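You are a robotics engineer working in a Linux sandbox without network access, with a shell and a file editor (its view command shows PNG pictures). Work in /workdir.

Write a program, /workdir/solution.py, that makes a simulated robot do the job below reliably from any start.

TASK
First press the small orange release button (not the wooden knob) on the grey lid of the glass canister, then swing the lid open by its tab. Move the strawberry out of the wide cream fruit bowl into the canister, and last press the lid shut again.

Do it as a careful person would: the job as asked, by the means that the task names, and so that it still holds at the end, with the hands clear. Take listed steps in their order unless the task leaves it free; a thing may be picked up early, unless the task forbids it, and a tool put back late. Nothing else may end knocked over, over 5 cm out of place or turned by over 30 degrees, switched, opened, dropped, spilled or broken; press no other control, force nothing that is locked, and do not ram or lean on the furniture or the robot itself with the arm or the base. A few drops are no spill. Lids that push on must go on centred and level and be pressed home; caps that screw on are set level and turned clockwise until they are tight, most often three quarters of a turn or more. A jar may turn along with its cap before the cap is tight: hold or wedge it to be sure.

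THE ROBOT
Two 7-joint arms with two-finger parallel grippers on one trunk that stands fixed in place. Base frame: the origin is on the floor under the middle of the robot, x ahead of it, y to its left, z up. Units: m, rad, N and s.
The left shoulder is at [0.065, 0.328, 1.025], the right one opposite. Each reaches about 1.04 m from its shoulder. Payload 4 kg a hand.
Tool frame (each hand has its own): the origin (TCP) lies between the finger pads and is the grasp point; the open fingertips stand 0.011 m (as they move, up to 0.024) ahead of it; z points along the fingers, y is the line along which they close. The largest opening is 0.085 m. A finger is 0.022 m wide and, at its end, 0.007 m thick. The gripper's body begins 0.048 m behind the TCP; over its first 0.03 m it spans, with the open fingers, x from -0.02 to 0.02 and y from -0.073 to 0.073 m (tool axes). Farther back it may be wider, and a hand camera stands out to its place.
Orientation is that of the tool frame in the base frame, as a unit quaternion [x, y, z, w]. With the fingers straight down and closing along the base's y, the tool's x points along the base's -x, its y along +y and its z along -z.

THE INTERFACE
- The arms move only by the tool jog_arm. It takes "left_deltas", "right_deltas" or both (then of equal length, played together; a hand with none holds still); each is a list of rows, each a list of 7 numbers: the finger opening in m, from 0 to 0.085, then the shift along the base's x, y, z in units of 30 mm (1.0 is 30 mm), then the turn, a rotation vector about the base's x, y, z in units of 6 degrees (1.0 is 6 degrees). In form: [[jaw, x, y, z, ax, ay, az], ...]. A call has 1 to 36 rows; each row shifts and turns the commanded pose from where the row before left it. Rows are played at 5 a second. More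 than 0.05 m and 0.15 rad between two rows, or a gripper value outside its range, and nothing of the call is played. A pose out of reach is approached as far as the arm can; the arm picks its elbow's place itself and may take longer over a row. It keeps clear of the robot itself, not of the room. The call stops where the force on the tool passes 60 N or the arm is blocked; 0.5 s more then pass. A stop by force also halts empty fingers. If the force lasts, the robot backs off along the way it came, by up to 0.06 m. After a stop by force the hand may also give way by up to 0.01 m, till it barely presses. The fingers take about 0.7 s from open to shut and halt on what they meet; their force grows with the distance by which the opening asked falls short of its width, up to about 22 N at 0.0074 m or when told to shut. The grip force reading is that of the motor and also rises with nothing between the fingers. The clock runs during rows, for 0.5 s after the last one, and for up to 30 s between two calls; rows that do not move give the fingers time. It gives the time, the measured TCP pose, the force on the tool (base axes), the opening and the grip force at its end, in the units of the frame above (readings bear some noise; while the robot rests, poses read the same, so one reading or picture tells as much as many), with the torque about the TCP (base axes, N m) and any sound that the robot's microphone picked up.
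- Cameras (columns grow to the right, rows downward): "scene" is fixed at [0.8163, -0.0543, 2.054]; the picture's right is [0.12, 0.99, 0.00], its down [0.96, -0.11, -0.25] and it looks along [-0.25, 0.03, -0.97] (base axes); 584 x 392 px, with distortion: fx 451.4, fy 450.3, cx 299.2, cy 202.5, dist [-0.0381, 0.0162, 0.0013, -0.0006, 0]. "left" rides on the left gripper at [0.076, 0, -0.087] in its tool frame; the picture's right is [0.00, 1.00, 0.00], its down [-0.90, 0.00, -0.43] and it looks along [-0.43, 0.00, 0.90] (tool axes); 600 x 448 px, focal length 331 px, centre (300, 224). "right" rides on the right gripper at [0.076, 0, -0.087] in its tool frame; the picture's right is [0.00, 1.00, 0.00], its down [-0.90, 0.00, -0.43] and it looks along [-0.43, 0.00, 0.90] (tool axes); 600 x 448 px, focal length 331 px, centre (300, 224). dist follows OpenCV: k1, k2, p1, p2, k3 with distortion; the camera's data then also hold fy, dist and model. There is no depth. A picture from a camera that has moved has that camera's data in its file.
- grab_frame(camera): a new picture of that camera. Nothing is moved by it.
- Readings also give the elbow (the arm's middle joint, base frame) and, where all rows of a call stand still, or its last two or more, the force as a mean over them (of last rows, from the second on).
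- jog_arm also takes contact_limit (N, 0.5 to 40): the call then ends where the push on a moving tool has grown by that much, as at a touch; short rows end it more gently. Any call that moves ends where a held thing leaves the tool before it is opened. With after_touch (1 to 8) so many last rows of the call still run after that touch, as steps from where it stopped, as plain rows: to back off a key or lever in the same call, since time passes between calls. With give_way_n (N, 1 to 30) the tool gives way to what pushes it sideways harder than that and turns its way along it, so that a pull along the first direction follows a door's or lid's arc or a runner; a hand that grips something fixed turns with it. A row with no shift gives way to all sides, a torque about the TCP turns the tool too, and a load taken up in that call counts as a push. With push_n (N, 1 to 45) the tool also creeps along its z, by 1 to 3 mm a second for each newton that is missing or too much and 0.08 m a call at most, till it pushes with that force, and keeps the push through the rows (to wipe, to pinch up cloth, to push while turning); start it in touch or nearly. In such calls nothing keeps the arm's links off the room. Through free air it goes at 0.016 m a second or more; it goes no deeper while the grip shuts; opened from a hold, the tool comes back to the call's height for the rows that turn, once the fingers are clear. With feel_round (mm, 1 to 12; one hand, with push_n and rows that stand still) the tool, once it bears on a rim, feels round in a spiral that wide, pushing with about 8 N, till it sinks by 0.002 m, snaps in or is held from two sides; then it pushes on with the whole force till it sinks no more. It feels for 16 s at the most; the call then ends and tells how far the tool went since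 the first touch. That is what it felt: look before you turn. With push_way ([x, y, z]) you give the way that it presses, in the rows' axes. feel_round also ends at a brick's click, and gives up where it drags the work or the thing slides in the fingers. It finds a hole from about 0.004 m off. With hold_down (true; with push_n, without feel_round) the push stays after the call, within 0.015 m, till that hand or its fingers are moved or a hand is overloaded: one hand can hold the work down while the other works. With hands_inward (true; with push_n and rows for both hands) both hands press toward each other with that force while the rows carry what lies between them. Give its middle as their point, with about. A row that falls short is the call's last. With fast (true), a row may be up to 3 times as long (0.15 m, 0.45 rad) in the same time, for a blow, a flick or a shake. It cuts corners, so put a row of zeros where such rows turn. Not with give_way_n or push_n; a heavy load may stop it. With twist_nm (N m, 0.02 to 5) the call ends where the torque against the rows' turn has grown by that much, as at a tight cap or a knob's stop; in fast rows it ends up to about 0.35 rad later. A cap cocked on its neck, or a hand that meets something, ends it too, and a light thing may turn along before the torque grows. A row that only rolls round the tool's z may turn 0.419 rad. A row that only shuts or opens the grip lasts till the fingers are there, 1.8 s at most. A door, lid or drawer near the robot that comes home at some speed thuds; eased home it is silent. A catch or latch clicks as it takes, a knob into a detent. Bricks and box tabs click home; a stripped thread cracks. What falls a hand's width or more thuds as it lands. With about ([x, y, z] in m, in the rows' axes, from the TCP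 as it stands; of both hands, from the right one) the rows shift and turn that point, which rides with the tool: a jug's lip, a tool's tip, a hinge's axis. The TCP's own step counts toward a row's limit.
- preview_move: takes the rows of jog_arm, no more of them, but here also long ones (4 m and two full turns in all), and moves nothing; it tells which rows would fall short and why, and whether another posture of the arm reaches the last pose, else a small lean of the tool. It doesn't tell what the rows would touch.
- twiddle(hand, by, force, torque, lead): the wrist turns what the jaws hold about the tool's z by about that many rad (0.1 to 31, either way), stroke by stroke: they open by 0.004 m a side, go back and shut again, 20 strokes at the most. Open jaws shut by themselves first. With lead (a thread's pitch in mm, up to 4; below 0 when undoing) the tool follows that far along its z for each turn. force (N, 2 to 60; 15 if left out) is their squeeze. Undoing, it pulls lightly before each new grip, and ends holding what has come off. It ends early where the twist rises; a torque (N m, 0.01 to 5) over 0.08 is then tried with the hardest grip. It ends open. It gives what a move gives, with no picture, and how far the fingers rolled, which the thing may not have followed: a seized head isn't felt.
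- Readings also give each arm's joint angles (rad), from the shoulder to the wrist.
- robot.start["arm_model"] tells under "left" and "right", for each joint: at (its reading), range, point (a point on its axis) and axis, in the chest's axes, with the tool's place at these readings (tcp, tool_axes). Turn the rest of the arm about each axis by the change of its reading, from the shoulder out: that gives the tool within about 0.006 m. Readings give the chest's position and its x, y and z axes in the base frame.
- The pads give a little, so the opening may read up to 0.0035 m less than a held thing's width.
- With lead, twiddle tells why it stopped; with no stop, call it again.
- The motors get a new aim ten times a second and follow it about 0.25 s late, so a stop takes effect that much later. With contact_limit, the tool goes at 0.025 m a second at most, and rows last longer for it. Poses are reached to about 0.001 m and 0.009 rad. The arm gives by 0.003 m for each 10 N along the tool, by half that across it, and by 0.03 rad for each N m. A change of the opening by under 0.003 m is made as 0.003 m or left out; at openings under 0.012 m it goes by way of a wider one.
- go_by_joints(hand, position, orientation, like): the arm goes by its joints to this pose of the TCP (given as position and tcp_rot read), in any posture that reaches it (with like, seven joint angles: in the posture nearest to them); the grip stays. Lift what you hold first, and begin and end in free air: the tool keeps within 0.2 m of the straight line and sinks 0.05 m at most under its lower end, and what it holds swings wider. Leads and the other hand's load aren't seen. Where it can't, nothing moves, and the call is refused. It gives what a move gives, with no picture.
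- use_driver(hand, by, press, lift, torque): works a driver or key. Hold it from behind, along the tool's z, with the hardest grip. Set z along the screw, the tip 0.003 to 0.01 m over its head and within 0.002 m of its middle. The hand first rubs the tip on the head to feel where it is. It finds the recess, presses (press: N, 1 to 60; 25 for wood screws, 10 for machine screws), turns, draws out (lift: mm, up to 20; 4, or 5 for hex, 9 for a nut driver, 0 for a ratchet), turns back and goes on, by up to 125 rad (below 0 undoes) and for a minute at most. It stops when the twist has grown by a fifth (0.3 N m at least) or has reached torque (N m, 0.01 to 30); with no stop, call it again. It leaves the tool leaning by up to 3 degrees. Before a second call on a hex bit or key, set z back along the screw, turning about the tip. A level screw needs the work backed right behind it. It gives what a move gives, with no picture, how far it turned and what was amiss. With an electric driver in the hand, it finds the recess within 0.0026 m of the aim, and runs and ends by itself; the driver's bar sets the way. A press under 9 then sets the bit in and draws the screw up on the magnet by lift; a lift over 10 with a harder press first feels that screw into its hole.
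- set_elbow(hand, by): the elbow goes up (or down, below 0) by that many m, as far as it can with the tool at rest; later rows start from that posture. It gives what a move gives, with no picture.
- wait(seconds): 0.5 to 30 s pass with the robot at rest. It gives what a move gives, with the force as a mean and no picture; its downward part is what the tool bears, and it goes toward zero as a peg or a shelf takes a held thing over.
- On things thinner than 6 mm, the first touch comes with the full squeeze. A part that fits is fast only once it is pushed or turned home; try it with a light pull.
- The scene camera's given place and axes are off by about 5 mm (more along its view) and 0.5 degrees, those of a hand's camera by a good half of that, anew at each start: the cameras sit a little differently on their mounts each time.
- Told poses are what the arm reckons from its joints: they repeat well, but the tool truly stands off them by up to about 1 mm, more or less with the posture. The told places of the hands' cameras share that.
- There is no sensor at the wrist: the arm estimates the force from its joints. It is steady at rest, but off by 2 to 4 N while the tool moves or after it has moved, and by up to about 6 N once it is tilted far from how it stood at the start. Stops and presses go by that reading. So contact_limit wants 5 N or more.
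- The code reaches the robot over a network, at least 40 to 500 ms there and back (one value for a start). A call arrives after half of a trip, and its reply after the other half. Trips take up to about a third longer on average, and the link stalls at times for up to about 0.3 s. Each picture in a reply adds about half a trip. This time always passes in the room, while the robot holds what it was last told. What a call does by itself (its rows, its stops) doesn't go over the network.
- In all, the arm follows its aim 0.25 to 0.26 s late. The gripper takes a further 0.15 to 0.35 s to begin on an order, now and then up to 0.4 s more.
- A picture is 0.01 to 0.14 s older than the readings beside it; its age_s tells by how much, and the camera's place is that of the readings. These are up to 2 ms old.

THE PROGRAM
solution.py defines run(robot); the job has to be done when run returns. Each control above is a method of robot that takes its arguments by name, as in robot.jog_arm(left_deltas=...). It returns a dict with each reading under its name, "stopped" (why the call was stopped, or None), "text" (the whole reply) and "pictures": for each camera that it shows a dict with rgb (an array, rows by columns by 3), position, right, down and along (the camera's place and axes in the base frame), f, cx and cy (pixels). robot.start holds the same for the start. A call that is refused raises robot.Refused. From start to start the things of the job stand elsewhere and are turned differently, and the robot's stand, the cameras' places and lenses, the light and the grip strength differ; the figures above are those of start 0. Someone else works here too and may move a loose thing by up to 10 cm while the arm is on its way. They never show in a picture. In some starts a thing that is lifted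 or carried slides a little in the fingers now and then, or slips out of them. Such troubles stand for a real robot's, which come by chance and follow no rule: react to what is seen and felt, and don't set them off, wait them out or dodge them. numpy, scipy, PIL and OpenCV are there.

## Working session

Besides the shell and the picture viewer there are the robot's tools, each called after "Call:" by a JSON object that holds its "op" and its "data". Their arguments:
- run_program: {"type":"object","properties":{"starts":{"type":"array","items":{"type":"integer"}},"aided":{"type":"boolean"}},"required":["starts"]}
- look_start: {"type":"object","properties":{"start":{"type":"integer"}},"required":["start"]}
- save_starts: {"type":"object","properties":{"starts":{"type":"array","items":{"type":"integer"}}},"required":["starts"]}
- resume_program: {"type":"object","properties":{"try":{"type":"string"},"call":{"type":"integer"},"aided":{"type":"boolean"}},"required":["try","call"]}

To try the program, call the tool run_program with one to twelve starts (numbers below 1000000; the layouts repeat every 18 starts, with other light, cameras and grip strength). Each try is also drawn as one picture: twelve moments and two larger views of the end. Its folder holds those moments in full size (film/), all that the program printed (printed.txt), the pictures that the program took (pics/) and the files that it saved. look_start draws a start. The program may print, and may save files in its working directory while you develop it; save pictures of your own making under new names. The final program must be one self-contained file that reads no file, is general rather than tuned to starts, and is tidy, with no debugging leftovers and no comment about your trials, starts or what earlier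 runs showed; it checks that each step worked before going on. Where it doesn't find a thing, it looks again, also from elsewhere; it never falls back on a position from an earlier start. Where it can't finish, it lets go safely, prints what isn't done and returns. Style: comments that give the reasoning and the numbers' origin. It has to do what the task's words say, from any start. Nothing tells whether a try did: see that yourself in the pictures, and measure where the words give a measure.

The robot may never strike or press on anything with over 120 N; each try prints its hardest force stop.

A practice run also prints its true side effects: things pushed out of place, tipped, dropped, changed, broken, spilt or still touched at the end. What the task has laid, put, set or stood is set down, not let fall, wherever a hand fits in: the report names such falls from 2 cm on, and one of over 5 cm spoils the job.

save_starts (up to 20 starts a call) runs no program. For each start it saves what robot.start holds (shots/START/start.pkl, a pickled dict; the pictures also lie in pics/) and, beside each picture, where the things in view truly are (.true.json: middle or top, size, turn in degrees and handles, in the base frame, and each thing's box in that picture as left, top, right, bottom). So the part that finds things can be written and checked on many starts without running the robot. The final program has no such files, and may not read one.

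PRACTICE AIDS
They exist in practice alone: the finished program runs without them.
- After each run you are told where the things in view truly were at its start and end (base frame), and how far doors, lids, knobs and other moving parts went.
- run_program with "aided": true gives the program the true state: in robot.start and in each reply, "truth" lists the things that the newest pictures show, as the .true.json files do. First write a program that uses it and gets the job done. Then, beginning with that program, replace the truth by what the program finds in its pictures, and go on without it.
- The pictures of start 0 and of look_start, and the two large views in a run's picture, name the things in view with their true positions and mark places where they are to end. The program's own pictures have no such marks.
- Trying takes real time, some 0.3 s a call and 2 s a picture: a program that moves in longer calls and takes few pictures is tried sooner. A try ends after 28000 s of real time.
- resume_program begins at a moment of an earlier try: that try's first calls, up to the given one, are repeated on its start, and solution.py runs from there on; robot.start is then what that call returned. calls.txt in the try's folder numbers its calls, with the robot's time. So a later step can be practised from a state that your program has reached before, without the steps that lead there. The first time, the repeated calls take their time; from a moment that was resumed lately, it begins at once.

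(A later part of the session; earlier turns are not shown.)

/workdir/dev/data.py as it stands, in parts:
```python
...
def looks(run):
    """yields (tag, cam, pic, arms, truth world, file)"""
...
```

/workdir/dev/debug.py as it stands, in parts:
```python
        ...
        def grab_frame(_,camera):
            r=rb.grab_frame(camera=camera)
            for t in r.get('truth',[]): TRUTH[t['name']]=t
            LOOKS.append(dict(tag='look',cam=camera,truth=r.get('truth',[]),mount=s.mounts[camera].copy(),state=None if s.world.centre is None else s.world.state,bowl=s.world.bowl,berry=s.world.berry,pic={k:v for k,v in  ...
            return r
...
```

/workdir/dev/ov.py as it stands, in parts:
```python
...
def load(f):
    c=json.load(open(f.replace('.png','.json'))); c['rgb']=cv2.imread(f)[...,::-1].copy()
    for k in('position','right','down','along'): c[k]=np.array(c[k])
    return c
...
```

```bash
cd /workdir; for s in 219 222; do echo "=== $s"; cut -c1-260 runs/020_start$s/log.txt; done
```

```text
=== 219
  S discover 3 [ 0.594 -0.08   1.039] [-105.8    0. ] bowl None berry None ERR [ -6.6  12.3 -15.9] -0.1 0.0
calibrate [96, 0, 0, 137, 149, 151, 195, 92, 183, 197] [106, 0, 0, 145, 156, 169, 214, 100, 199, 211] {'scene': array([  3.5,   1.3, -10.2,  -3.8,  10.4,  -0.9]), 'left': array([-2. ,  1.2,  2.8, -2.8, -2.2,  2.4]), 'right': array([ 1.9, -1.1, -3.3,  0.4, -1. 
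berries [(np.float64(1.16), array([0.726, 0.16 , 0.934]), np.float64(26.7)), (np.float64(0.44), array([0.724, 0.167, 0.934]), np.float64(27.7)), (np.float64(0.51), array([0.725, 0.162, 0.934]), np.float64(27.8)), (np.float64(0.6), array([0.73 , 0.16 , 0.934]),
bowl score 2.58 -0.36
  S survey 10 [ 0.603 -0.092  1.053] [-105.6    0. ] bowl [0.769 0.207] berry [0.724 0.167 0.935] ERR [ 1.6  0.3 -2. ] 0.1 0.0 berry [-4.   4.  -1.5]
DONE find the things
fit [62, 182, 206] [66, 199, 210]
bowl score 0.79 0.68
  S canister 13 [ 0.603 -0.092  1.053] [-105.7    0.1] bowl [0.767 0.207] berry [0.724 0.167 0.935] ERR [ 1.7  0.4 -2. ] 0.0 0.1
fit [38, 158, 173] [39, 174, 189]
bowl score 0.75 0.75
  S canister 16 [ 0.603 -0.092  1.053] [-105.6    0.1] bowl [0.766 0.207] berry [0.724 0.167 0.935] ERR [ 1.6  0.4 -2. ] 0.1 0.1
   R right jog_arm 67.8 None ['heard: click']
press 16 off [-0.295 -0.274 -1.766] F [-2.3 -1.1 15.2]
DONE press the release button
fit [96, 172, 77] [105, 197, 153]
bowl score 0.82 0.61
  S canister 19 [ 0.603 -0.091  1.053] [-105.4    0. ] bowl [0.77 0.21] berry [0.724 0.167 0.935] ERR [ 0.5  0.5 -2. ] 0.3 0.0
fit [81, 194, 67] [89, 220, 132]
bowl score 0.72 0.68
  S canister 22 [ 0.602 -0.091  1.053] [-105.5    0. ] bowl [0.77  0.204] berry [0.724 0.167 0.935] ERR [ 0.4  0.7 -2. ] 0.2 0.0
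press 38 off [-0.242 -0.64  -0.321] F [-11.5   6.   38. ]
lift 1 rise -1.7 load 0.0 Fz 0.0 sq 0.0 w 0.014 hold [-11.5   6.   38. ]
lift 2 rise 0.7 load 0.9 Fz 1.5 sq 0.1 w 0.014 hold [-11.3   5.9  37.8]
lift 3 rise 1.9 load 4.6 Fz 5.7 sq 1.6 w 0.0144 hold [-10.    6.6  37.9]
lift 4 rise 3.1 load 9.0 Fz 9.3 sq 3.9 w 0.0148 hold [-10.    6.   37.6]
lift 5 rise 4.5 load 11.5 Fz 11.6 sq 5.1 w 0.0153 hold [-7.7  6.3 36.2]
lift 6 rise 11.7 load 4.2 Fz 5.1 sq 1.5 w 0.0144 hold [-7.8  5.3 38.4]
fit [95, 184, 89] [107, 202, 153]
bowl score 0.89 0.77
  S canister 25 [ 0.603 -0.092  1.053] [-105.5    2.7] bowl [0.769 0.209] berry [0.724 0.167 0.935] ERR [ 1.4  0.7 -2. ] 0.3 0.1
fit [94, 73, 90] [107, 123, 152]
bowl score 0.65 0.62
  S canister 28 [ 0.603 -0.092  1.053] [-105.3    2.7] bowl [0.77  0.204] berry [0.724 0.167 0.935] ERR [ 1.2  0.7 -2. ] 0.4 0.1
fit [50, 86, 22] [59, 131, 115]
bowl score 0.83 0.77
  S canister 31 [ 0.603 -0.093  1.053] [-105.4   96.1] bowl [0.769 0.209] berry [0.724 0.167 0.935] ERR [ 0.7  0.1 -2.6] 0.3 -0.2
DONE open the lid
bowl score 0.88 0.88
berries [(np.float64(1.16), array([0.726, 0.16 , 0.934]), np.float64(26.7)), (np.float64(1.39), array([0.728, 0.163, 0.934]), np.float64(30.4))]
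  S berry 34 [ 0.603 -0.093  1.053] [-105.4   96.1] bowl [0.769 0.209] berry [0.726 0.159 0.935] ERR [ 0.7  0.1 -2.6] 0.3 -0.2 berry [-1.8 -3.5 -1.5]
bowl score 0.68 0.46
berries [(np.float64(0.21), array([0.73 , 0.162, 0.934]), np.float64(26.2))]
  S berry 37 [ 0.603 -0.093  1.053] [-105.4   96.1] bowl [0.77  0.204] berry [0.73  0.162 0.935] ERR [ 0.7  0.1 -2.6] 0.3 -0.2 berry [ 2.2 -1.3 -1.5]
bowl score 0.45 0.43
berries [(np.float64(0.16), array([0.73 , 0.162, 0.934]), np.float64(25.9))]
  S berry 40 [ 0.603 -0.093  1.053] [-105.4   96.1] bowl [0.769 0.203] berry [0.73  0.162 0.935] ERR [ 0.7  0.1 -2.6] 0.3 -0.2 berry [ 2.3 -1.2 -1.5]
grip 0.027000000000000003 0.0276 2.4 [-1.  -1.5  2.4]
   R right jog_arm 194.9 stopped in row 7 (right hand): the held thing left the tool; the commanded pose is now the measured one ['stopped in row 7 (right hand): the held thing left the tool; the commanded pose is now the measured one']
TROUBLE the right arm was stopped: stopped in row 7 (right hand): the held thing left the tool; the commanded pose is now the measured one
fit [56, 148, 111] [64, 191, 124]
bowl score 0.8 0.76
  S canister 43 [ 0.604 -0.095  1.053] [-105.3   96.3] bowl [0.77  0.204] berry [0.73  0.162 0.935] ERR [ 1.3 -1.5 -2.6] 0.4 0.0
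in hand [(array([-0.325,  0.185]), array([27.418, 27.809]))] 0.0276 1.9
fit [56, 143, 112] [64, 190, 124]
bowl score 0.86 0.86
  S canister 47 [ 0.604 -0.095  1.053] [-105.3   96.3] bowl [0.77  0.204] berry [0.73  0.162 0.935] ERR [ 1.3 -1.5 -2.6] 0.4 0.0
fit [35, 142, 26] [44, 187, 29]
bowl score 0.8 0.78
  S canister 50 [ 0.604 -0.095  1.053] [-105.3   96.2] bowl [0.769 0.204] berry [0.73  0.162 0.935] ERR [ 1.4 -1.8 -2.6] 0.4 -0.1
fit [36, 123, 5] [45, 168, 9]
bowl score 0.78 0.77
  S canister 53 [ 0.604 -0.095  1.053] [-105.3   96.2] bowl [0.769 0.204] berry [0.73  0.162 0.935] ERR [ 1.5 -1.2 -2.6] 0.4 -0.1
in hand [(array([ 0.138, -0.379]), array([27.057, 26.665]))] 0.0276 2.3
in [-1.2 -1.3  1.6] 0.0276 1.9
bowl score 0.78 0.78
berries [(np.float64(0.27), array([ 0.611, -0.091,  0.934]), np.float64(27.2))]
  S berry 57 [ 0.604 -0.095  1.053] [-105.3   96.2] bowl [0.769 0.204] berry [ 0.611 -0.091  0.935] ERR [ 2.5 -1.  -2.6] 0.4 -0.2 berry [-0.7  0.6 -0.5]
DONE put the strawberry into the canister
fit [36, 137, 24] [44, 187, 25]
bowl score 0.8 0.8
  S canister 60 [ 0.603 -0.096  1.053] [-105.4   96.4] bowl [0.769 0.204] berry [ 0.611 -0.091  0.935] ERR [ 2.1 -2.2 -2.6] 0.3 -0.0
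fit [49, 84, 80] [58, 127, 97]
bowl score 0.86 0.84
  S canister 63 [ 0.604 -0.094  1.053] [-105.4   96.2] bowl [0.769 0.203] berry [ 0.611 -0.091  0.935] ERR [ 2.4 -0.4 -2.6] 0.3 -0.2
fit [95, 89, 133] [108, 125, 149]
bowl score 0.94 0.91
  S canister 66 [ 0.603 -0.093  1.053] [-105.7    2.9] bowl [0.77  0.203] berry [ 0.611 -0.091  0.935] ERR [ 1.3  0.5 -2. ] -0.0 0.3
fit [56, 169, 204] [67, 183, 216]
bowl score 0.65 0.61
  S canister 69 [ 0.603 -0.093  1.053] [-105.6    2.6] bowl [0.769 0.204] berry [ 0.611 -0.091  0.935] ERR [ 1.1  0.1 -2. ] 0.2 -0.0
fit [39, 152, 218] [48, 166, 236]
bowl score 0.62 0.61
  S canister 72 [ 0.603 -0.093  1.053] [-105.6    2.6] bowl [0.769 0.204] berry [ 0.611 -0.091  0.935] ERR [ 1.1  0.1 -2. ] 0.1 -0.0
   R right jog_arm 317.3 None ['heard: click']
press 30 off [-0.08   0.106 -4.628] F [-6.9 -4.3 30.3]
fit [60, 172, 203] [67, 180, 209]
bowl score 0.74 0.73
  S canister 75 [ 0.603 -0.093  1.053] [-105.5    0. ] bowl [0.769 0.203] berry [ 0.611 -0.091  0.935] ERR [ 1.3  0.1 -2. ] 0.2 0.0
DONE press the lid shut
=== 222
  S discover 3 [ 0.576 -0.07   1.028] [89.7  0. ] bowl None berry None ERR [  0.8  -7.  -26.9] 0.9 0.0
calibrate [99, 0, 0, 146, 100, 195, 153, 100, 204, 151] [109, 0, 0, 158, 141, 212, 168, 109, 216, 164] {'scene': array([-0.2, -1.1, -2.2,  1.1, -0.9,  3.4]), 'left': array([ 0.3, -1.9, -0.2, -0.4,  3.5, -2.1]), 'right': array([-0.4,  3.4, -6.1, -3. ,  2.3, -2.
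berries [(np.float64(1.06), array([0.699, 0.134, 0.936]), np.float64(27.0)), (np.float64(1.42), array([0.694, 0.141, 0.936]), np.float64(30.7)), (np.float64(0.54), array([0.699, 0.134, 0.936]), np.float64(29.3)), (np.float64(0.47), array([0.699, 0.129, 0.936])
bowl score 2.71 -0.56
  S survey 10 [ 0.575 -0.066  1.055] [89.  0.] bowl [0.743 0.178] berry [0.699 0.129 0.936] ERR [ 0.2 -2.9 -0.2] 0.1 0.0 berry [-1.8 -5.9  0.3]
DONE find the things
fit [40, 230, 152] [43, 240, 164]
bowl score 0.87 0.83
  S canister 13 [ 0.575 -0.066  1.055] [89.  0.] bowl [0.744 0.181] berry [0.699 0.129 0.936] ERR [ 0.4 -2.6 -0.2] 0.2 0.0
fit [21, 218, 127] [21, 239, 139]
bowl score 0.74 0.71
  S canister 16 [ 0.575 -0.066  1.055] [89. -0.] bowl [0.743 0.181] berry [0.699 0.129 0.936] ERR [ 0.4 -2.7 -0.2] 0.1 -0.0
   R left jog_arm 94.7 None ['heard: click']
press 16 off [ 0.756  0.503 -2.177] F [ 0.4  2.8 16.2]
DONE press the release button
fit [100, 76, 133] [109, 141, 147]
bowl score 0.62 0.5
  S canister 19 [ 0.575 -0.066  1.055] [88.8 -0.1] bowl [0.74  0.177] berry [0.699 0.129 0.936] ERR [-0.1 -3.1 -0.2] -0.0 -0.1
fit [90, 73, 141] [95, 140, 162]
bowl score 0.71 0.68
  S canister 22 [ 0.575 -0.066  1.055] [89.  -0.1] bowl [0.742 0.178] berry [0.699 0.129 0.936] ERR [ 0.1 -3.  -0.2] 0.2 -0.1
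press 38 off [-0.706  0.488 -1.864] F [-2.4 -8.6 38.6]
lift 1 rise -1.9 load -0.4 Fz -0.7 sq 0.0 w 0.014 hold [-2.3 -8.4 38.8]
lift 2 rise 0.8 load -0.4 Fz -0.9 sq 0.0 w 0.014 hold [-2.3 -8.5 38.7]
lift 3 rise 1.5 load 4.8 Fz 4.5 sq 2.3 w 0.015 hold [-2.5 -8.7 39.1]
lift 4 rise 7.2 load 2.1 Fz 1.0 sq 1.4 w 0.0143 hold [-2.  -8.4 38.6]
lift 5 rise 7.8 load 3.0 Fz 2.0 sq 1.8 w 0.0147 hold [-2.4 -8.7 39. ]
lift 6 rise 11.2 load 4.4 Fz 4.5 sq 1.9 w 0.0147 hold [-2.3 -8.9 39.1]
fit [99, 75, 138] [106, 143, 153]
bowl score 0.64 0.64
  S canister 25 [ 0.575 -0.066  1.055] [88.8  2.4] bowl [0.742 0.178] berry [0.699 0.129 0.936] ERR [ 0.  -3.4 -0.2] -0.1 -0.2
fit [99, 141, 61] [108, 144, 115]
bowl score 1.14 0.96
  S canister 28 [ 0.576 -0.065  1.055] [89.3  2.5] bowl [0.743 0.18 ] berry [0.699 0.129 0.936] ERR [ 0.5 -2.  -0.2] 0.4 -0.1
fit [55, 70, 95] [58, 90, 107]
bowl score 1.41 1.41
  S canister 31 [ 0.575 -0.063  1.055] [88.8 95.9] bowl [0.743 0.18 ] berry [0.699 0.129 0.936] ERR [-0.1 -0.1 -0.9] -0.1 -0.3
DONE open the lid
bowl score 1.42 1.42
berries [(np.float64(1.06), array([0.699, 0.134, 0.936]), np.float64(27.0)), (np.float64(1.4), array([0.699, 0.136, 0.936]), np.float64(28.1)), (np.float64(0.5), array([0.697, 0.131, 0.936]), np.float64(30.3))]
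  S berry 34 [ 0.575 -0.063  1.055] [88.8 95.9] bowl [0.743 0.18 ] berry [0.697 0.131 0.936] ERR [-0.1 -0.1 -0.9] -0.1 -0.3 berry [-3.9 -3.7  0.3]
bowl score 0.97 0.94
berries [(np.float64(0.2), array([0.704, 0.136, 0.936]), np.float64(26.8)), (np.float64(0.56), array([0.699, 0.132, 0.936]), np.float64(25.3))]
  S berry 37 [ 0.575 -0.063  1.055] [88.8 95.9] bowl [0.743 0.179] berry [0.704 0.136 0.936] ERR [-0.1 -0.1 -0.9] -0.1 -0.3 berry [2.6 0.9 0.3]
bowl score 0.72 0.71
berries [(np.float64(0.16), array([0.704, 0.136, 0.936]), np.float64(26.7)), (np.float64(1.56), array([0.699, 0.133, 0.936]), np.float64(25.3))]
  S berry 40 [ 0.575 -0.063  1.055] [88.8 95.9] bowl [0.742 0.178] berry [0.704 0.136 0.936] ERR [-0.1 -0.1 -0.9] -0.1 -0.3 berry [3.  1.1 0.3]
   R left jog_arm 251.1 stopped in row 2 (left hand): the held thing left the tool; the commanded pose is now the measured one ['stopped in row 2 (left hand): the held thing left the tool; the commanded pose is now the measured one']
TROUBLE the left arm was stopped: stopped in row 2 (left hand): the held thing left the tool; the commanded pose is now the measured one
fit [61, 118, 179] [62, 132, 200]
bowl score 1.12 1.08
  S canister 43 [ 0.576 -0.063  1.055] [89.  96.2] bowl [0.743 0.177] berry [0.704 0.136 0.936] ERR [ 0.2 -0.4 -0.9] 0.2 -0.0
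in hand [(array([-76.267,  -4.274]), array([9.914, 7.626]))] 0.0273 0.0
bowl score 1.12 1.11
berries [(np.float64(1.06), array([0.7  , 0.134, 0.936]), np.float64(24.9)), (np.float64(0.42), array([0.701, 0.134, 0.936]), np.float64(34.2))]
  S berry 47 [ 0.576 -0.063  1.055] [89.  96.2] bowl [0.743 0.178] berry [0.701 0.133 0.936] ERR [ 0.2 -0.4 -0.9] 0.2 -0.0 berry [-0.4 -1.5  0.3]
bowl score 0.75 0.72
berries [(np.float64(0.2), array([0.703, 0.134, 0.936]), np.float64(27.2))]
  S berry 50 [ 0.576 -0.063  1.055] [89.  96.2] bowl [0.742 0.178] berry [0.703 0.134 0.936] ERR [ 0.2 -0.4 -0.9] 0.2 -0.0 berry [ 2.4 -1.5  0.3]
bowl score 0.64 0.58
berries [(np.float64(0.15), array([0.704, 0.133, 0.936]), np.float64(26.7))]
  S berry 53 [ 0.576 -0.063  1.055] [89.  96.2] bowl [0.744 0.18 ] berry [0.704 0.133 0.936] ERR [ 0.2 -0.4 -0.9] 0.2 -0.0 berry [ 3.  -2.1  0.3]
grip 0.027000000000000003 0.0276 1.0 [ 0.8  0.8 -0.5]
in hand [(array([ 0.523, -0.122]), array([28.499, 27.728]))] 0.0276 0.5
fit [60, 0, 182] [62, 0, 200]
bowl score 0.75 0.72
  S canister 57 [ 0.576 -0.064  1.055] [88.9 96.1] bowl [0.742 0.177] berry [0.704 0.133 0.936] ERR [-0.  -0.7 -0.9] 0.1 -0.1
fit [8, 11, 160] [9, 27, 174]
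bowl score 0.56 0.53
  S canister 60 [ 0.576 -0.063  1.055] [89. 96.] bowl [0.742 0.18 ] berry [0.704 0.133 0.936] ERR [ 0.1 -0.4 -0.9] 0.2 -0.2
fit [14, 3, 146] [15, 10, 159]
bowl score 0.55 0.55
  S canister 63 [ 0.576 -0.064  1.055] [89. 96.] bowl [0.743 0.181] berry [0.704 0.133 0.936] ERR [-0.  -0.8 -0.9] 0.1 -0.2
in hand [(array([-0.182,  1.027]), array([31.048, 28.365]))] 0.0276 0.9
in [-0.3  1.  -0.7] 0.0276 0.3
bowl score 0.55 0.54
berries [(np.float64(0.28), array([ 0.562, -0.091,  0.936]), np.float64(27.4))]
  S berry 67 [ 0.576 -0.064  1.055] [89. 96.] bowl [0.742 0.178] berry [ 0.562 -0.092  0.936] ERR [-0.  -0.8 -0.9] 0.1 -0.2 berry [4.7 5.5 6.3]
DONE put the strawberry into the canister
fit [8, 12, 156] [9, 26, 174]
bowl score 0.55 0.54
  S canister 70 [ 0.576 -0.063  1.055] [89.  96.1] bowl [0.742 0.18 ] berry [ 0.562 -0.092  0.936] ERR [ 0.1 -0.2 -0.9] 0.2 -0.1
fit [55, 113, 82] [60, 124, 106]
bowl score 0.89 0.89
  S canister 73 [ 0.576 -0.063  1.055] [88.7 95.9] bowl [0.743 0.181] berry [ 0.562 -0.092  0.936] ERR [-0.1 -0.2 -0.9] -0.1 -0.3
fit [99, 138, 63] [108, 205, 110]
bowl score 0.54 0.54
  S canister 76 [ 0.575 -0.065  1.055] [89.2  2.4] bowl [0.743 0.18 ] berry [ 0.562 -0.092  0.936] ERR [-0.  -2.2 -0.2] 0.4 -0.2
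fit [50, 219, 174] [56, 221, 209]
bowl score 0.86 0.86
  S canister 79 [ 0.576 -0.065  1.055] [89.1  2.6] bowl [0.743 0.181] berry [ 0.562 -0.092  0.936] ERR [ 0.5 -2.4 -0.2] 0.2 0.0
fit [36, 238, 154] [41, 243, 186]
bowl score 0.64 0.63
  S canister 82 [ 0.576 -0.065  1.055] [89.1  2.6] bowl [0.74  0.178] berry [ 0.562 -0.092  0.936] ERR [ 0.5 -2.5 -0.2] 0.2 0.0
   R left jog_arm 425.7 None ['heard: click']
press 30 off [ 0.248  0.806 -5.442] F [-5.5  2.8 30.3]
fit [48, 209, 175] [54, 213, 200]
bowl score 0.88 0.75
  S canister 85 [ 0.576 -0.065  1.055] [89.  0.] bowl [0.743 0.182] berry [ 0.562 -0.092  0.936] ERR [ 0.5 -2.2 -0.2] 0.1 0.0
DONE press the lid shut
```

```bash
cd /workdir; ls runs/020_start216 runs/020_start216/film | head -50; cat runs/020_start216/printed.txt; grep -n "push_n" runs/020_start216/calls.txt | cut -c1-300; head -5 runs/020_start216/calls.txt | cut -c1-300
```

```text
runs/020_start216:
calls.txt
film
film.png
log.txt
looks.pkl
pics
printed.txt
solution.py
start.pkl

runs/020_start216/film:
00_0s.png
01_33s.png
02_80s.png
03_112s.png
04_157s.png
05_189s.png
06_230s.png
07_293s.png
08_318s.png
09_347s.png
10_371s.png
11_399s.png
Trouble: no arm can get at a view of the canister.
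Trouble: the right arm was stopped: stopped in row 15 (right hand): the arm was blocked; the commanded pose is now the measured one.
Trouble: the right arm was stopped: stopped in row 15 (right hand): the arm was blocked; the commanded pose is now the measured one.
Done.
1 0.1 s grab_frame
2 0.2 s grab_frame
3 0.4 s grab_frame
4 3.9 s go_by_joints
5 6.2 s go_by_joints
```

```bash
cd /workdir; grep -H -E "^(grip|in |press 1|press 3|in hand)" runs/019*/log.txt runs/020*/log.txt | cut -c6-200 | sed 's/log.txt//'
```

```text
019_start213/:press 16 off [ 0.606  0.64  -3.136] F [-0.6  2.3 16.4]
019_start213/:press 38 off [-0.092  0.121 -2.243] F [-5.3 -6.3 37.5]
019_start213/:grip 0.027000000000000003 0.0275 0.7 [ 0.1  0.8 -0.6]
019_start213/:in hand [(array([1.106, 0.124]), array([28.886, 27.325]))] 0.0275 0.9
019_start213/:in hand [(array([ 1.036, -1.074]), array([30.677, 26.794]))] 0.0275 0.8
019_start213/:in [ 1.7 -1.   0. ] 0.0275 1.7
019_start213/:press 30 off [ 0.046  0.014 -5.941] F [-2.8  5.8 30.1]
019_start215/:press 16 off [ 0.062  0.168 -1.688] F [-3.2 -0.4 15.6]
019_start215/:press 38 off [ 0.324  1.062 -0.479] F [-10.4  -5.8  37.9]
019_start215/:grip 0.027000000000000003 0.0276 1.5 [-0.5 -0.8 -1.1]
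019_start215/:in hand [(array([ 2.817, -1.705]), array([28.057, 24.366]))] 0.0276 1.8
019_start215/:in hand [(array([ 0.07 , -1.516]), array([28.683, 25.005]))] 0.0276 1.3
019_start215/:in [-1.1  2.5  1. ] 0.0276 1.7
019_start215/:press 30 off [ 1.271 -0.316 -4.683] F [-4.1  3.7 30.7]
020_start216/:press 16 off [ 0.021 -0.344 -2.914] F [ 0.3 -1.  15.8]
020_start216/:press 38 off [ 0.064 -0.875 -0.94 ] F [-8.5  4.3 37. ]
020_start216/:grip 0.027000000000000003 0.0275 1.6 [ 2.9  1.5 -0.6]
020_start216/:in hand [(array([-1.153, -0.567]), array([27.69 , 26.567]))] 0.0275 1.4
020_start216/:in hand [(array([-0.227, -0.183]), array([30.697, 25.456]))] 0.0275 1.6
020_start216/:in [2.7 0.3 1.3] 0.0275 0.7
020_start217/:press 16 off [-0.098 -0.408 -2.459] F [-3.1 -1.7 15.9]
020_start217/:press 38 off [-0.22   0.339 -0.21 ] F [ 0.   7.4 38.3]
020_start217/:grip 0.027000000000000003 0.0279 1.2 [1.4 0.9 0. ]
020_start217/:in hand [(array([-14.134,  -5.56 ]), array([1.099, 4.031])), (array([-0.577, -0.613]), array([28.214, 26.382]))] 0.0279 1.7
020_start217/:in hand [(array([0.275, 1.249]), array([30.386, 27.091]))] 0.0279 1.1
020_start217/:in [ 0.  -0.2 -0.3] 0.0279 1.7
020_start217/:press 30 off [ 0.403 -0.39  -4.786] F [-6.1 -5.2 30.7]
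020_start218/:press 16 off [-0.196 -0.409 -2.253] F [-1.6 -3.1 15.4]
020_start218/:press 38 off [-1.055 -0.057 -1.306] F [-2.8  5.1 38. ]
020_start218/:grip 0.027000000000000003 0.0277 1.7 [-0.6 -0.7  3.4]
020_start218/:in hand [(array([ 1.709, -1.301]), array([28.235, 25.977]))] 0.0277 2.0
020_start218/:in hand [(array([ 0.217, -1.573]), array([30.275, 27.626]))] 0.0277 1.6
020_start218/:in [-1.4 -0.1  2.6] 0.0277 2.2
020_start218/:press 30 off [-0.105  0.451 -5.198] F [-5.1 -4.9 29.1]
020_start219/:press 16 off [-0.295 -0.274 -1.766] F [-2.3 -1.1 15.2]
020_start219/:press 38 off [-0.242 -0.64  -0.321] F [-11.5   6.   38. ]
020_start219/:grip 0.027000000000000003 0.0276 2.4 [-1.  -1.5  2.4]
020_start219/:in hand [(array([-0.325,  0.185]), array([27.418, 27.809]))] 0.0276 1.9
020_start219/:in hand [(array([ 0.138, -0.379]), array([27.057, 26.665]))] 0.0276 2.3
020_start219/:in [-1.2 -1.3  1.6] 0.0276 1.9
020_start219/:press 30 off [-0.08   0.106 -4.628] F [-6.9 -4.3 30.3]
020_start220/:press 16 off [ 0.637 -0.216 -2.034] F [-2.8 -2.9 15.9]
020_start220/:press 38 off [-1.074  0.13  -0.437] F [-0.2  4.4 38. ]
020_start220/:grip 0.027000000000000003 0.0276 2.1 [-0.3 -0.2  1.3]
020_start220/:in hand [(array([-0.612, -1.994]), array([28.1  , 25.329]))] 0.0276 2.0
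020_start220/:in hand [(array([-0.788, -0.729]), array([27.375, 27.771]))] 0.0276 1.8
020_start220/:in [-0.3 -1.   0.5] 0.0276 2.3
020_start220/:press 30 off [ 0.497  0.43  -5.371] F [-7.8 -5.2 29.7]
020_start221/:press 16 off [-0.08  -0.563 -2.705] F [-2.6 -2.5 16.2]
020_start221/:press 38 off [-0.517 -0.952 -0.019] F [-12.5   6.5  37.7]
020_start221/:grip 0.027000000000000003 0.0277 1.8 [-0.8  1.8 -0.2]
020_start221/:in hand [(array([ 0.681, -0.593]), array([26.843, 25.352]))] 0.0277 1.5
020_start221/:in hand [(array([ 1.456, -0.709]), array([28.815, 26.195]))] 0.0277 1.2
020_start221/:in [-1.4  2.5 -0.4] 0.0277 1.8
020_start221/:press 30 off [ 0.22  -0.308 -5.37 ] F [-3.9 -2.3 29.3]
020_start222/:press 16 off [ 0.756  0.503 -2.177] F [ 0.4  2.8 16.2]
020_start222/:press 38 off [-0.706  0.488 -1.864] F [-2.4 -8.6 38.6]
020_start222/:in hand [(array([-76.267,  -4.274]), array([9.914, 7.626]))] 0.0273 0.0
020_start222/:grip 0.027000000000000003 0.0276 1.0 [ 0.8  0.8 -0.5]
020_start222/:in hand [(array([ 0.523, -0.122]), array([28.499, 27.728]))] 0.0276 0.5
020_start222/:in hand [(array([-0.182,  1.027]), array([31.048, 28.365]))] 0.0276 0.9
020_start222/:in [-0.3  1.  -0.7] 0.0276 0.3
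020_start222/:press 30 off [ 0.248  0.806 -5.442] F [-5.5  2.8 30.3]
020_start223/:press 16 off [ 0.508 -0.017 -2.309] F [-1.8 -0.3 15.8]
020_start223/:press 38 off [ 0.129  0.663 -0.335] F [-6.1 -2.4 38.4]
020_start223/:grip 0.027000000000000003 0.0281 1.2 [-1.3  0.6 -0.4]
020_start223/:in hand [(array([-0.958, -1.197]), array([27.438, 25.608]))] 0.0281 1.7
020_start223/:in hand [(array([-0.443, -1.144]), array([30.361, 25.972]))] 0.0277 1.3
020_start223/:in [-1.1  1.6  0. ] 0.0277 1.5
020_start223/:press 30 off [ 1.222  0.81  -5.107] F [-3.9 -0.8 30. ]
020_start224/:press 16 off [ 0.755  0.301 -2.128] F [-3.3  2.  16.3]
020_start224/:press 38 off [-0.082 -0.059 -0.515] F [-2.5 -2.6 39.1]
020_start224/:grip 0.027000000000000003 0.0276 1.6 [-0.4  0.7  1.4]
020_start224/:in hand [(array([-0.367, -0.405]), array([27.201, 26.412]))] 0.0276 1.5
020_start224/:in hand [(array([-0.655,  1.116]), array([26.34, 26.34]))] 0.0276 1.5
020_start224/:in [-0.4  0.5  2.8] 0.0276 1.7
020_start224/:press 30 off [ 1.038 -0.605 -5.273] F [-5.3  5.8 30.3]
020_start225/:press 16 off [ 0.036 -0.177 -1.759] F [-2.1 -2.3 17.1]
020_start225/:press 38 off [0.427 0.261 0.047] F [-4.5  4.5 36.3]
020_start225/:grip 0.027000000000000003 0.0275 1.7 [-1.4  0.6 -1.9]
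020_start225/:in hand [(array([ 0.74 , -0.214]), array([27.591, 26.425]))] 0.0275 1.8
020_start225/:in hand [(array([ 0.283, -0.803]), array([28.656, 27.086]))] 0.0275 1.8
020_start225/:in [ 1.   2.2 -0.9] 0.0275 2.0
020_start225/:press 30 off [ 0.618 -0.297 -4.724] F [-3.9 -3.2 31.1]
020_start226/:press 16 off [ 0.955 -0.6   -2.652] F [-0.5 -0.5 15.8]
020_start226/:press 38 off [-0.881  0.242 -0.991] F [-2.8 -3.8 38.3]
020_start226/:grip 0.027000000000000003 0.0276 1.1 [0.9 1.1 0.5]
020_start226/:in hand [(array([ 0.359, -0.546]), array([27.446, 27.832]))] 0.0276 0.7
020_start226/:in hand [(array([ 0.684, -1.386]), array([28.72 , 27.572]))] 0.0276 1.1
020_start226/:in [-0.3  1.9 -0.5] 0.0276 0.8
020_start226/:press 30 off [ 0.658 -0.229 -6.427] F [-4.2  5.5 29.5]
020_start227/:press 16 off [-0.346  0.186 -3.011] F [-2.9  3.6 16.7]
020_start227/:press 38 off [-0.26   0.72  -1.229] F [-7.6 -5.  37. ]
020_start227/:grip 0.027000000000000003 0.0277 1.5 [-1.3  1.6 -0.5]
020_start227/:in hand [(array([ 0.163, -0.78 ]), array([27.219, 26.085]))] 0.0277 1.6
020_start227/:in hand [(array([2.318, 0.324]), array([28.724, 27.213]))] 0.0277 1.8
020_start227/:in [ 0.   1.3 -0.2] 0.0277 1.6
020_start227/:press 30 off [ 0.106  0.695 -6.114] F [-6.4  5.4 29.5]
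```

View /workdir/runs/020_start216/film.png

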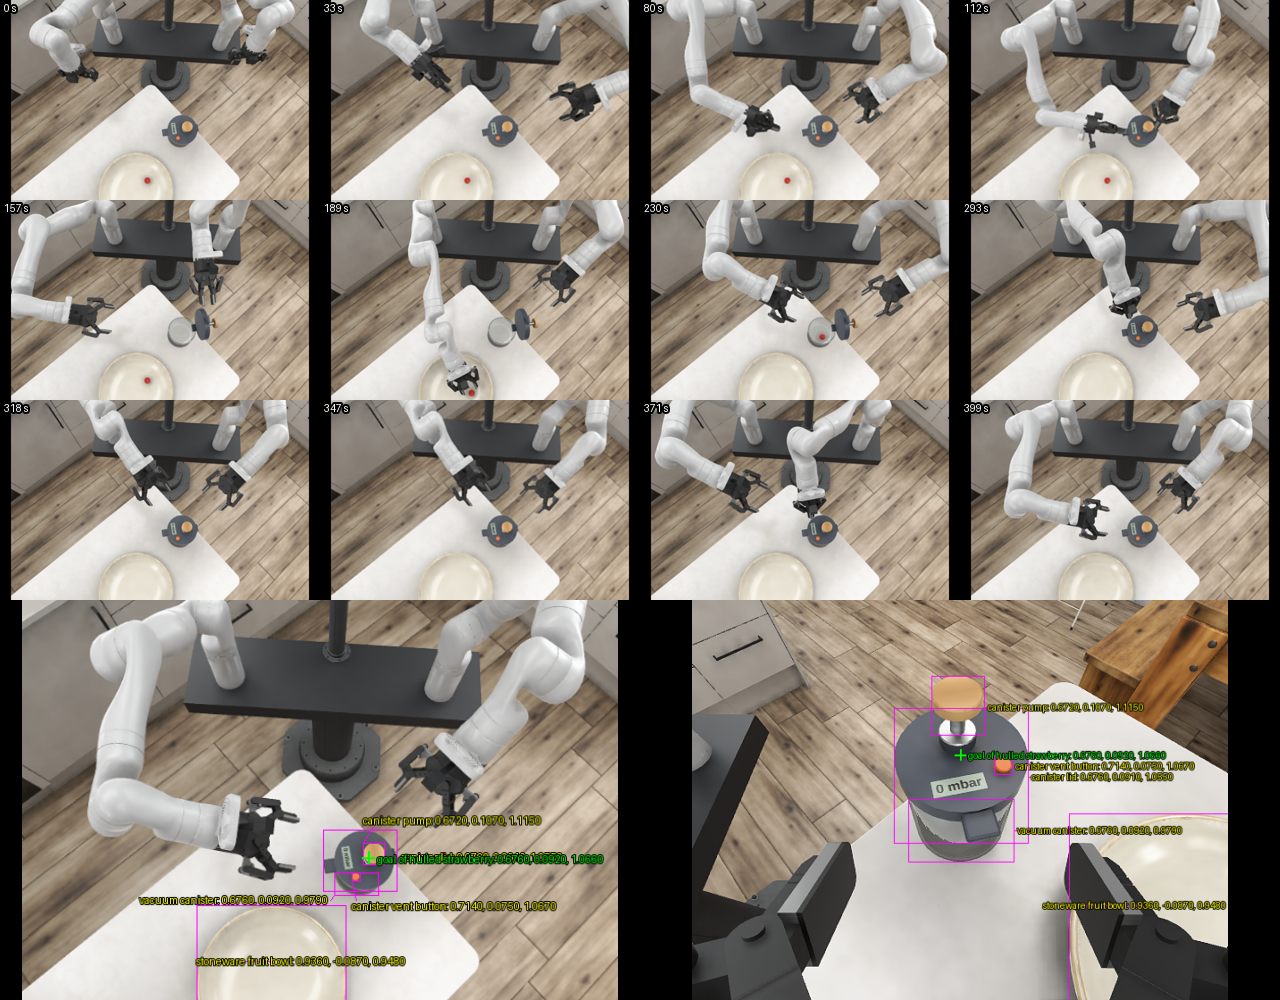

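```bash
cd /workdir; cat dev/data.py | head -60; cat dev/off.py; cat dev/mont.py; ls runs/020_start222/pics | sed -n 70,100p
```

```text
# recorded looks with truth
import sys,pickle,time,json,glob,os
for f in ('a_base','b_chain','c_world','e_arm'): exec(open(f'/workdir/src/{f}.py').read())
if os.path.exists('/workdir/src/d_eyes.py'): exec(open('/workdir/src/d_eyes.py').read())
np.set_printoptions(precision=2,suppress=True,linewidth=220)
def truth_world(T,bowl=None):
    w=World(); lid=T['canister lid']; ax=np.array(lid['axis'])
    u=np.cross(UP,ax); w.yaw=np.arctan2(u[1],u[0]); w.angle=rad(lid['now'])
    w.centre=np.array(lid['centre'])-lid_frame(np.zeros(3),w.yaw,w.angle)[0]
    b=T.get('hulled strawberry')
    if b:
        w.berry=np.array(b['centre']); a=rad(b['yaw']+90); w.bowl=w.berry[:2]+0.06*np.array([np.cos(a),np.sin(a)])
    if bowl is not None: w.bowl=bowl
    return w
def rgb(f): return cv2.imread(f)[...,::-1].copy()
def mkarms(st):
    rb=SimpleNamespace(start=st); L,R=Arm(rb,'left'),Arm(rb,'right'); L.other,R.other=R,L
    return L,R
def shot(s):
    st=pickle.load(open(f'/workdir/shots/{s}/start.pkl','rb'))
    T={t['name']:t for t in json.load(open(f'/workdir/shots/{s}/pics/000_scene.true.json'))['things']}
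    return st,truth_world(T),mkarms(st)
SHOTS=list(range(18))+list(range(100,140))
def looks(run):
    """yields (tag, cam, pic, arms, truth world, file)"""
    d='/workdir/runs/'+run; L=pickle.load(open(d+'/looks.pkl','rb')); st=pickle.load(open(d+'/start.pkl','rb'))
    fs=[f for f in sorted(glob.glob(d+'/pics/*.png')) if '/000_' not in f]
    T={t['name']:t for t in st['truth']}; bowl=truth_world(T).bowl
    for l,f in zip(L,fs):
        assert l['cam'] in f
        for t in l['truth']: T[t['name']]=t
        arms=mkarms(st)
        for a in arms:
            for k,v in l['arms'][a.side].items(): setattr(a,k,v)
        yield l['tag'],l['cam'],dict(l['pic'],rgb=rgb(f)),arms,truth_world(T,bowl),f
RUNS=sorted(os.path.basename(os.path.dirname(f)) for f in glob.glob('/workdir/runs/*/looks.pkl'))
def robot_balls(arms,camera=None):
    return np.vstack([b for a in arms for b in (place(hand_shape(a.opening),a.position,a.axes),a.chain.link_balls(a.q))])
def st_of(w): return np.array([*w.centre,w.yaw,w.angle])
def mkview(cam,p,arms,target,mount=None):
    v=View(cam,p,np.zeros(6) if mount is None else mount,robot_balls(arms)); v.hide(target); return v
def draw(v,state,out,reach=3,S=2):
    im=np.clip(v.rgb*200*(0.6+0.4*v.open[...,None]),0,255).astype(np.uint8); im=cv2.resize(im,None,fx=S,fy=S,interpolation=cv2.INTER_CUBIC)
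    e=find_edges(v,state,reach); m=v.pixels(on_canister(state,e.local,e.glass))
    for a,b,ww in zip(m,e.pixels,e.weight):
        f=lambda a:tuple(np.rint((a+0.5)*S-0.5).astype(int).tolist())
        cv2.circle(im,f(a),1,(0,255,0) if ww>0.3 else (255,0,0),-1)
        if ww>0.3 and np.linalg.norm(a-b)>1: cv2.circle(im,f(b),1,(255,0,255),-1)
    cv2.imwrite(out,im[...,::-1])
def err(s,w):
    d=s-st_of(w); d[3]=(d[3]+np.pi)%(2*np.pi)-np.pi
    return d*[1000,1000,1000,57.3,57.3]
def groups(run):
    G=[]; last=None
    for l in looks(run):
        if l[0]=='canister' and l[1]=='right' and G and G[-1][0][0]=='canister' and len(G[-1])==1: G[-1].append(l)
        elif l[0]=='berry' and l[1]!='scene': G[-1].append(l)
        else: G.append([l])
    return G
import sys,pickle,time,json,glob
for f in ('a_base','b_chain','c_world','e_arm','f_plan'): exec(open(f'/workdir/src/{f}.py').read())
np.set_printoptions(precision=2,suppress=True,linewidth=220)
def truth_world(T):
    w=World(); lid=T['canister lid']; pv=np.array(lid['pivot']); ax=np.array(lid['axis'])
    u=np.cross(UP,ax); w.yaw=np.arctan2(u[1],u[0]); w.angle=rad(lid['now'])
    w.centre=np.array(lid['centre'])-lid_frame(np.zeros(3),w.yaw,w.angle)[0]
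    b=T.get('hulled strawberry')
    if b:
        w.berry=np.array(b['centre']); a=rad(b['yaw']+90); w.bowl=w.berry[:2]+0.06*np.array([np.cos(a),np.sin(a)])
    return w
def setup(s):
    st=pickle.load(open(f'/workdir/shots/{s}/start.pkl','rb'))
    T={t['name']:t for t in json.load(open(f'/workdir/shots/{s}/pics/000_scene.true.json'))['things']}
    rb=SimpleNamespace(start=st); L,R=Arm(rb,'left'),Arm(rb,'right'); L.other,R.other=R,L
    return truth_world(T),L,R
import sys
from PIL import Image, ImageDraw
out=sys.argv[1]; cols=int(sys.argv[2]); sc=float(sys.argv[3]); fs=sys.argv[4:]
ims=[Image.open(f).convert('RGB') for f in fs]
w=int(max(i.width for i in ims)*sc); h=int(max(i.height for i in ims)*sc)
W=Image.new('RGB',(w*cols,h*((len(ims)+cols-1)//cols)))
for k,(im,f) in enumerate(zip(ims,fs)):
    im=im.resize((int(im.width*sc),int(im.height*sc)),Image.BICUBIC)
    ImageDraw.Draw(im).text((4,4),f.replace('runs/','').replace('pics/',''),fill=(255,0,255))
    W.paste(im,((k%cols)*w,(k//cols)*h))
W.save(out)
129_scene.png
130_left.json
130_left.png
131_right.json
131_right.png
143_scene.json
143_scene.png
144_left.json
144_left.png
145_right.json
145_right.png
147_scene.json
147_scene.png
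148_left.json
148_left.png
149_right.json
149_right.png
158_scene.json
158_scene.png
159_left.json
159_left.png
160_right.json
160_right.png
161_left.json
161_left.png
162_scene.json
162_scene.png
163_left.json
163_left.png
164_right.json
164_right.png
```

```bash
cd /workdir; for s in 219 224; do ls runs/020_start$s/pics | grep png | sed -n 13,24p | tr '\n' ' '; echo; done; python3 - <<'P'
import pickle
for s in (219,224,216):
    L=pickle.load(open(f'/workdir/runs/020_start{s}/looks.pkl','rb'))
    for k in (12,18,30):
        print(s,k,[t for t in L[k]['truth'] if 'button' in t['name'] or 'vacuum' in t['name']])
P
```

```text
034_right.png 038_scene.png 039_left.png 040_right.png 043_scene.png 044_left.png 045_right.png 059_scene.png 060_left.png 061_right.png 063_scene.png 064_left.png 
035_right.png 039_scene.png 040_left.png 041_right.png 043_scene.png 044_left.png 045_right.png 058_scene.png 059_left.png 060_right.png 062_scene.png 063_left.png 
219 12 [{'name': 'canister vent button', 'centre': [0.627, -0.124, 1.067], 'handles': [[0.627, -0.124, 1.069]], 'moves': 'slides', 'axis': [0.0, 0.0, -1.0], 'now': -0.0, 'shut_open': [0.0, 0.003]}, {'name': 'vacuum canister', 'centre': [0.602, -0.091, 0.979], 'size': [0.12, 0.118, 0.13], 'yaw': -16.0, 'tilt': 0, 'foot_top_z': [0.914, 1.044]}]
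219 18 [{'name': 'canister vent button', 'centre': [0.627, -0.124, 1.067], 'handles': [[0.627, -0.124, 1.069]], 'moves': 'slides', 'axis': [0.0, 0.0, -1.0], 'now': -0.0, 'shut_open': [0.0, 0.003]}, {'name': 'vacuum canister', 'centre': [0.602, -0.091, 0.979], 'size': [0.12, 0.118, 0.13], 'yaw': -16.0, 'tilt': 0, 'foot_top_z': [0.914, 1.044]}]
219 30 [{'name': 'canister vent button', 'centre': [0.658, -0.015, 1.142], 'handles': [[0.659, -0.012, 1.142]], 'moves': 'slides', 'axis': [-0.27, -0.96, 0.11], 'now': -0.0, 'shut_open': [0.0, 0.003]}, {'name': 'vacuum canister', 'centre': [0.603, -0.092, 0.979], 'size': [0.12, 0.118, 0.13], 'yaw': -16.0, 'tilt': 0, 'foot_top_z': [0.914, 1.044]}]
224 12 [{'name': 'canister vent button', 'centre': [0.571, -0.087, 1.067], 'handles': [[0.571, -0.087, 1.069]], 'moves': 'slides', 'axis': [0.0, 0.0, -1.0], 'now': -0.0, 'shut_open': [0.0, 0.003]}, {'name': 'vacuum canister', 'centre': [0.575, -0.128, 0.979], 'size': [0.12, 0.118, 0.13], 'yaw': 132.0, 'tilt': 0, 'foot_top_z': [0.914, 1.044]}]
224 18 [{'name': 'canister vent button', 'centre': [0.571, -0.087, 1.067], 'handles': [[0.571, -0.087, 1.069]], 'moves': 'slides', 'axis': [0.0, 0.0, -1.0], 'now': -0.0, 'shut_open': [0.0, 0.003]}, {'name': 'vacuum canister', 'centre': [0.575, -0.128, 0.979], 'size': [0.12, 0.118, 0.13], 'yaw': 132.0, 'tilt': 0, 'foot_top_z': [0.914, 1.044]}]
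224 30 [{'name': 'canister vent button', 'centre': [0.487, -0.163, 1.142], 'handles': [[0.485, -0.165, 1.142]], 'moves': 'slides', 'axis': [0.74, 0.66, 0.11], 'now': -0.0, 'shut_open': [0.0, 0.003]}, {'name': 'vacuum canister', 'centre': [0.575, -0.128, 0.979], 'size': [0.12, 0.118, 0.13], 'yaw': 132.0, 'tilt': 0, 'foot_top_z': [0.914, 1.044]}]
216 12 [{'name': 'canister vent button', 'centre': [0.712, 0.076, 1.067], 'handles': [[0.712, 0.076, 1.069]], 'moves': 'slides', 'axis': [0.0, 0.0, -1.0], 'now': -0.0, 'shut_open': [0.0, 0.003]}, {'name': 'vacuum canister', 'centre': [0.675, 0.093, 0.979], 'size': [0.12, 0.118, 0.13], 'yaw': 12.0, 'tilt': 0, 'foot_top_z': [0.914, 1.044]}]
216 18 [{'name': 'canister vent button', 'centre': [0.712, 0.076, 1.067], 'handles': [[0.712, 0.076, 1.069]], 'moves': 'slides', 'axis': [0.0, 0.0, -1.0], 'now': -0.0, 'shut_open': [0.0, 0.003]}, {'name': 'vacuum canister', 'centre': [0.675, 0.093, 0.979], 'size': [0.12, 0.118, 0.13], 'yaw': 13.0, 'tilt': 0, 'foot_top_z': [0.914, 1.044]}]
216 30 [{'name': 'canister vent button', 'centre': [0.687, 0.188, 1.142], 'handles': [[0.687, 0.191, 1.142]], 'moves': 'slides', 'axis': [0.22, -0.97, 0.12], 'now': -0.0, 'shut_open': [0.0, 0.003]}, {'name': 'vacuum canister', 'centre': [0.675, 0.093, 0.979], 'size': [0.12, 0.118, 0.13], 'yaw': 13.0, 'tilt': 0, 'foot_top_z': [0.914, 1.044]}]
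```

```bash
cd /workdir; python3 dev/mont.py /tmp/m.png 3 0.75 runs/020_start219/pics/{034_right,040_right,045_right}.png runs/020_start224/pics/{034_left,040_left,044_left}.png; grep -E "press|heard" runs/020_start224/log.txt; sed -n 36,48p runs/020_start219/calls.txt; sed -n 36,48p runs/020_start224/calls.txt
```

```text
   R left jog_arm 69.0 None ['heard: click']
press 16 off [ 0.755  0.301 -2.128] F [-3.3  2.  16.3]
DONE press the release button
press 38 off [-0.082 -0.059 -0.515] F [-2.5 -2.6 39.1]
   R left jog_arm 237.6 None ['heard: click']
press 30 off [ 1.038 -0.605 -5.273] F [-5.3  5.8 30.3]
DONE press the lid shut
36 60.8 s grab_frame
37 64.0 s jog_arm
38 67.8 s jog_arm
39 69.1 s jog_arm
40 70.7 s jog_arm
41 74.2 s go_by_joints
42 76.5 s go_by_joints
43 78.5 s jog_arm
44 80.8 s jog_arm
45 83.0 s go_by_joints
46 85.1 s go_by_joints
47 85.4 s grab_frame
48 85.7 s grab_frame
36 61.8 s grab_frame
37 62.1 s grab_frame
38 65.3 s jog_arm
39 69.0 s jog_arm
40 70.2 s jog_arm
41 71.9 s jog_arm
42 75.1 s go_by_joints
43 77.3 s go_by_joints
44 78.9 s jog_arm
45 81.2 s jog_arm
46 82.7 s go_by_joints
47 82.9 s grab_frame
48 83.2 s grab_frame
```

View /tmp/m.png

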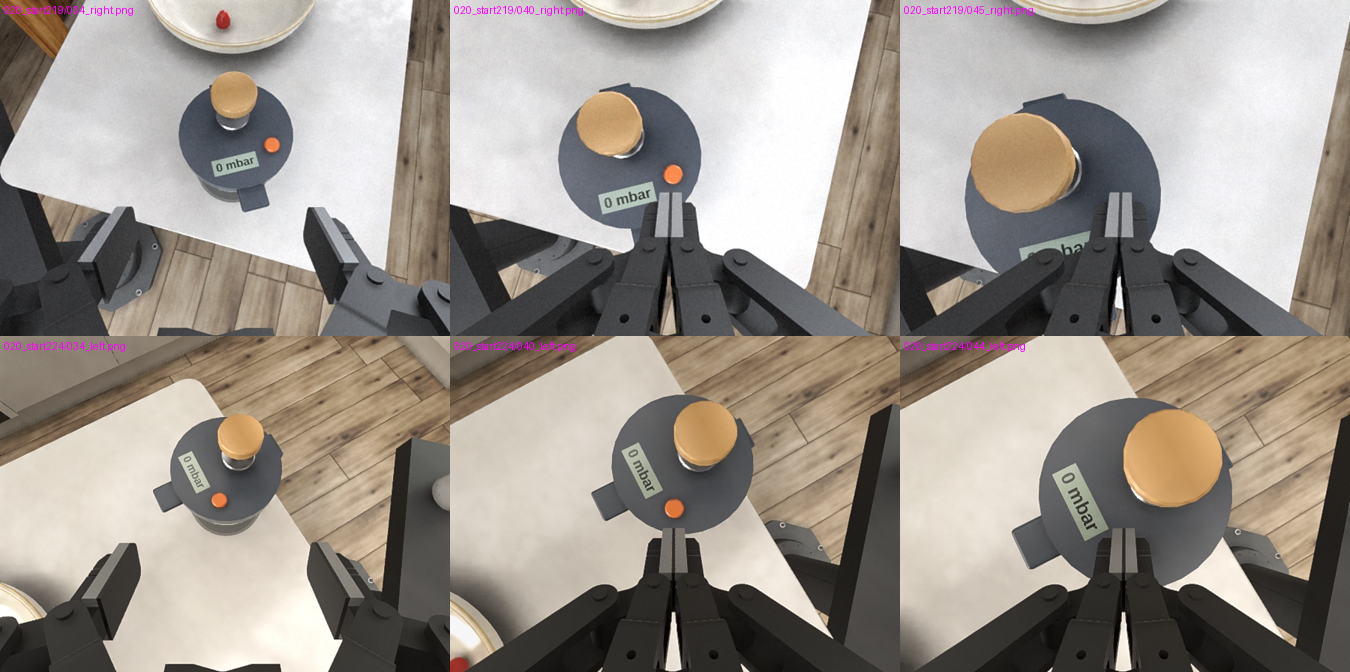

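```bash
cd /workdir; cat > solution.py <<'E'
def run(robot):
    def show(r):
        print(r.get('clock'), [(t['name'], t.get('now')) for t in r.get('truth', []) if 'now' in t], r['right_wrist_force'], r['right_position'])
    show(robot.start)
    for c in ('left','scene','right','left'):
        show(robot.grab_frame(camera=c))
    show(robot.wait(seconds=2))
    show(robot.grab_frame(camera='left'))
E
```

```text
(no output)
```

Call:
{"op": "resume_program", "data": {"try": "020_start219", "call": 38, "aided": true}}

```text
start 219: the program crashed; ended at 68 s after 1 calls; force stops 0; side effects: canister vent is still touched; picture: runs/021_start219/film.png
truly, at the start (base frame, m): canister vent button middle [0.627, -0.124, 1.067], slid to -0.0 (shut 0.0, open 0.003); canister lid middle [0.601, -0.092, 1.055], turned to -0.0 degrees (shut 0.0, open 100.0); hulled strawberry middle [0.728, 0.163, 0.936], turned -45.0 degrees; vacuum canister middle [0.602, -0.091, 0.979], turned -16.0 degrees; canister pump middle [0.606, -0.077, 1.115], slid to -0.0 (shut 0.0, open 0.028)
truly, at the end (base frame, m): canister lid middle [0.602, -0.092, 1.055], turned to -0.0 degrees (shut 0.0, open 100.0); hulled strawberry middle [0.728, 0.163, 0.936], turned -45.0 degrees; vacuum canister middle [0.602, -0.091, 0.979], turned -16.0 degrees; canister pump middle [0.606, -0.077, 1.115], slid to -0.0 (shut 0.0, open 0.028); stoneware fruit bowl middle [0.771, 0.205, 0.948], turned -45.0 degrees
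truly, parts that move: canister vent button slides from 0 (shut) to 3 (open) mm: -0 at the start, -0 to 3 on the way, 3 at the end; canister lid turns from 0 (shut) to 100 (open) degrees: -0 at the start, -0 to -0 on the way, -0 at the end; canister pump slides from 0 (shut) to 28 (open) mm: -0 at the start, -0 to -0 on the way, -0 at the end
67.8 [('canister vent button', 0.003), ('canister lid', -0.0), ('canister pump', -0.0)] [-2.3, -1.1, 15.2] [0.6263, -0.1266, 1.0918]
Traceback (most recent call last):
  File "solution.py", line 6, in run
    show(robot.grab_frame(camera=c))
    ~~~~^^^^^^^^^^^^^^^^^^^^^^^^^^^^
  File "solution.py", line 3, in show
    print(r.get('clock'), [(t['name'], t.get('now')) for t in r.get('truth', []) if 'now' in t], r['right_wrist_force'], r['right_position'])
                                                                                                 ~^^^^^^^^^^^^^^^^^^^^^
KeyError: 'right_wrist_force'
```

```bash
cd /workdir; grep -n -E " (29[0-9]|30[0-6])\.[0-9] s" runs/020_start216/calls.txt; cat > solution.py <<'E'
def run(robot):
    print(robot.start['text'])
E
```

```text
192:192 290.3 s go_by_joints
193:193 292.5 s jog_arm
194:194 292.6 s grab_frame
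195:195 292.7 s grab_frame
196:196 292.8 s grab_frame
197:197 296.3 s jog_arm
198:198 296.4 s grab_frame
199:199 296.5 s grab_frame
200:200 296.6 s grab_frame
201:201 299.6 s jog_arm
202:202 303.6 s jog_arm
203:203 305.2 s jog_arm
204:204 306.3 s jog_arm
```

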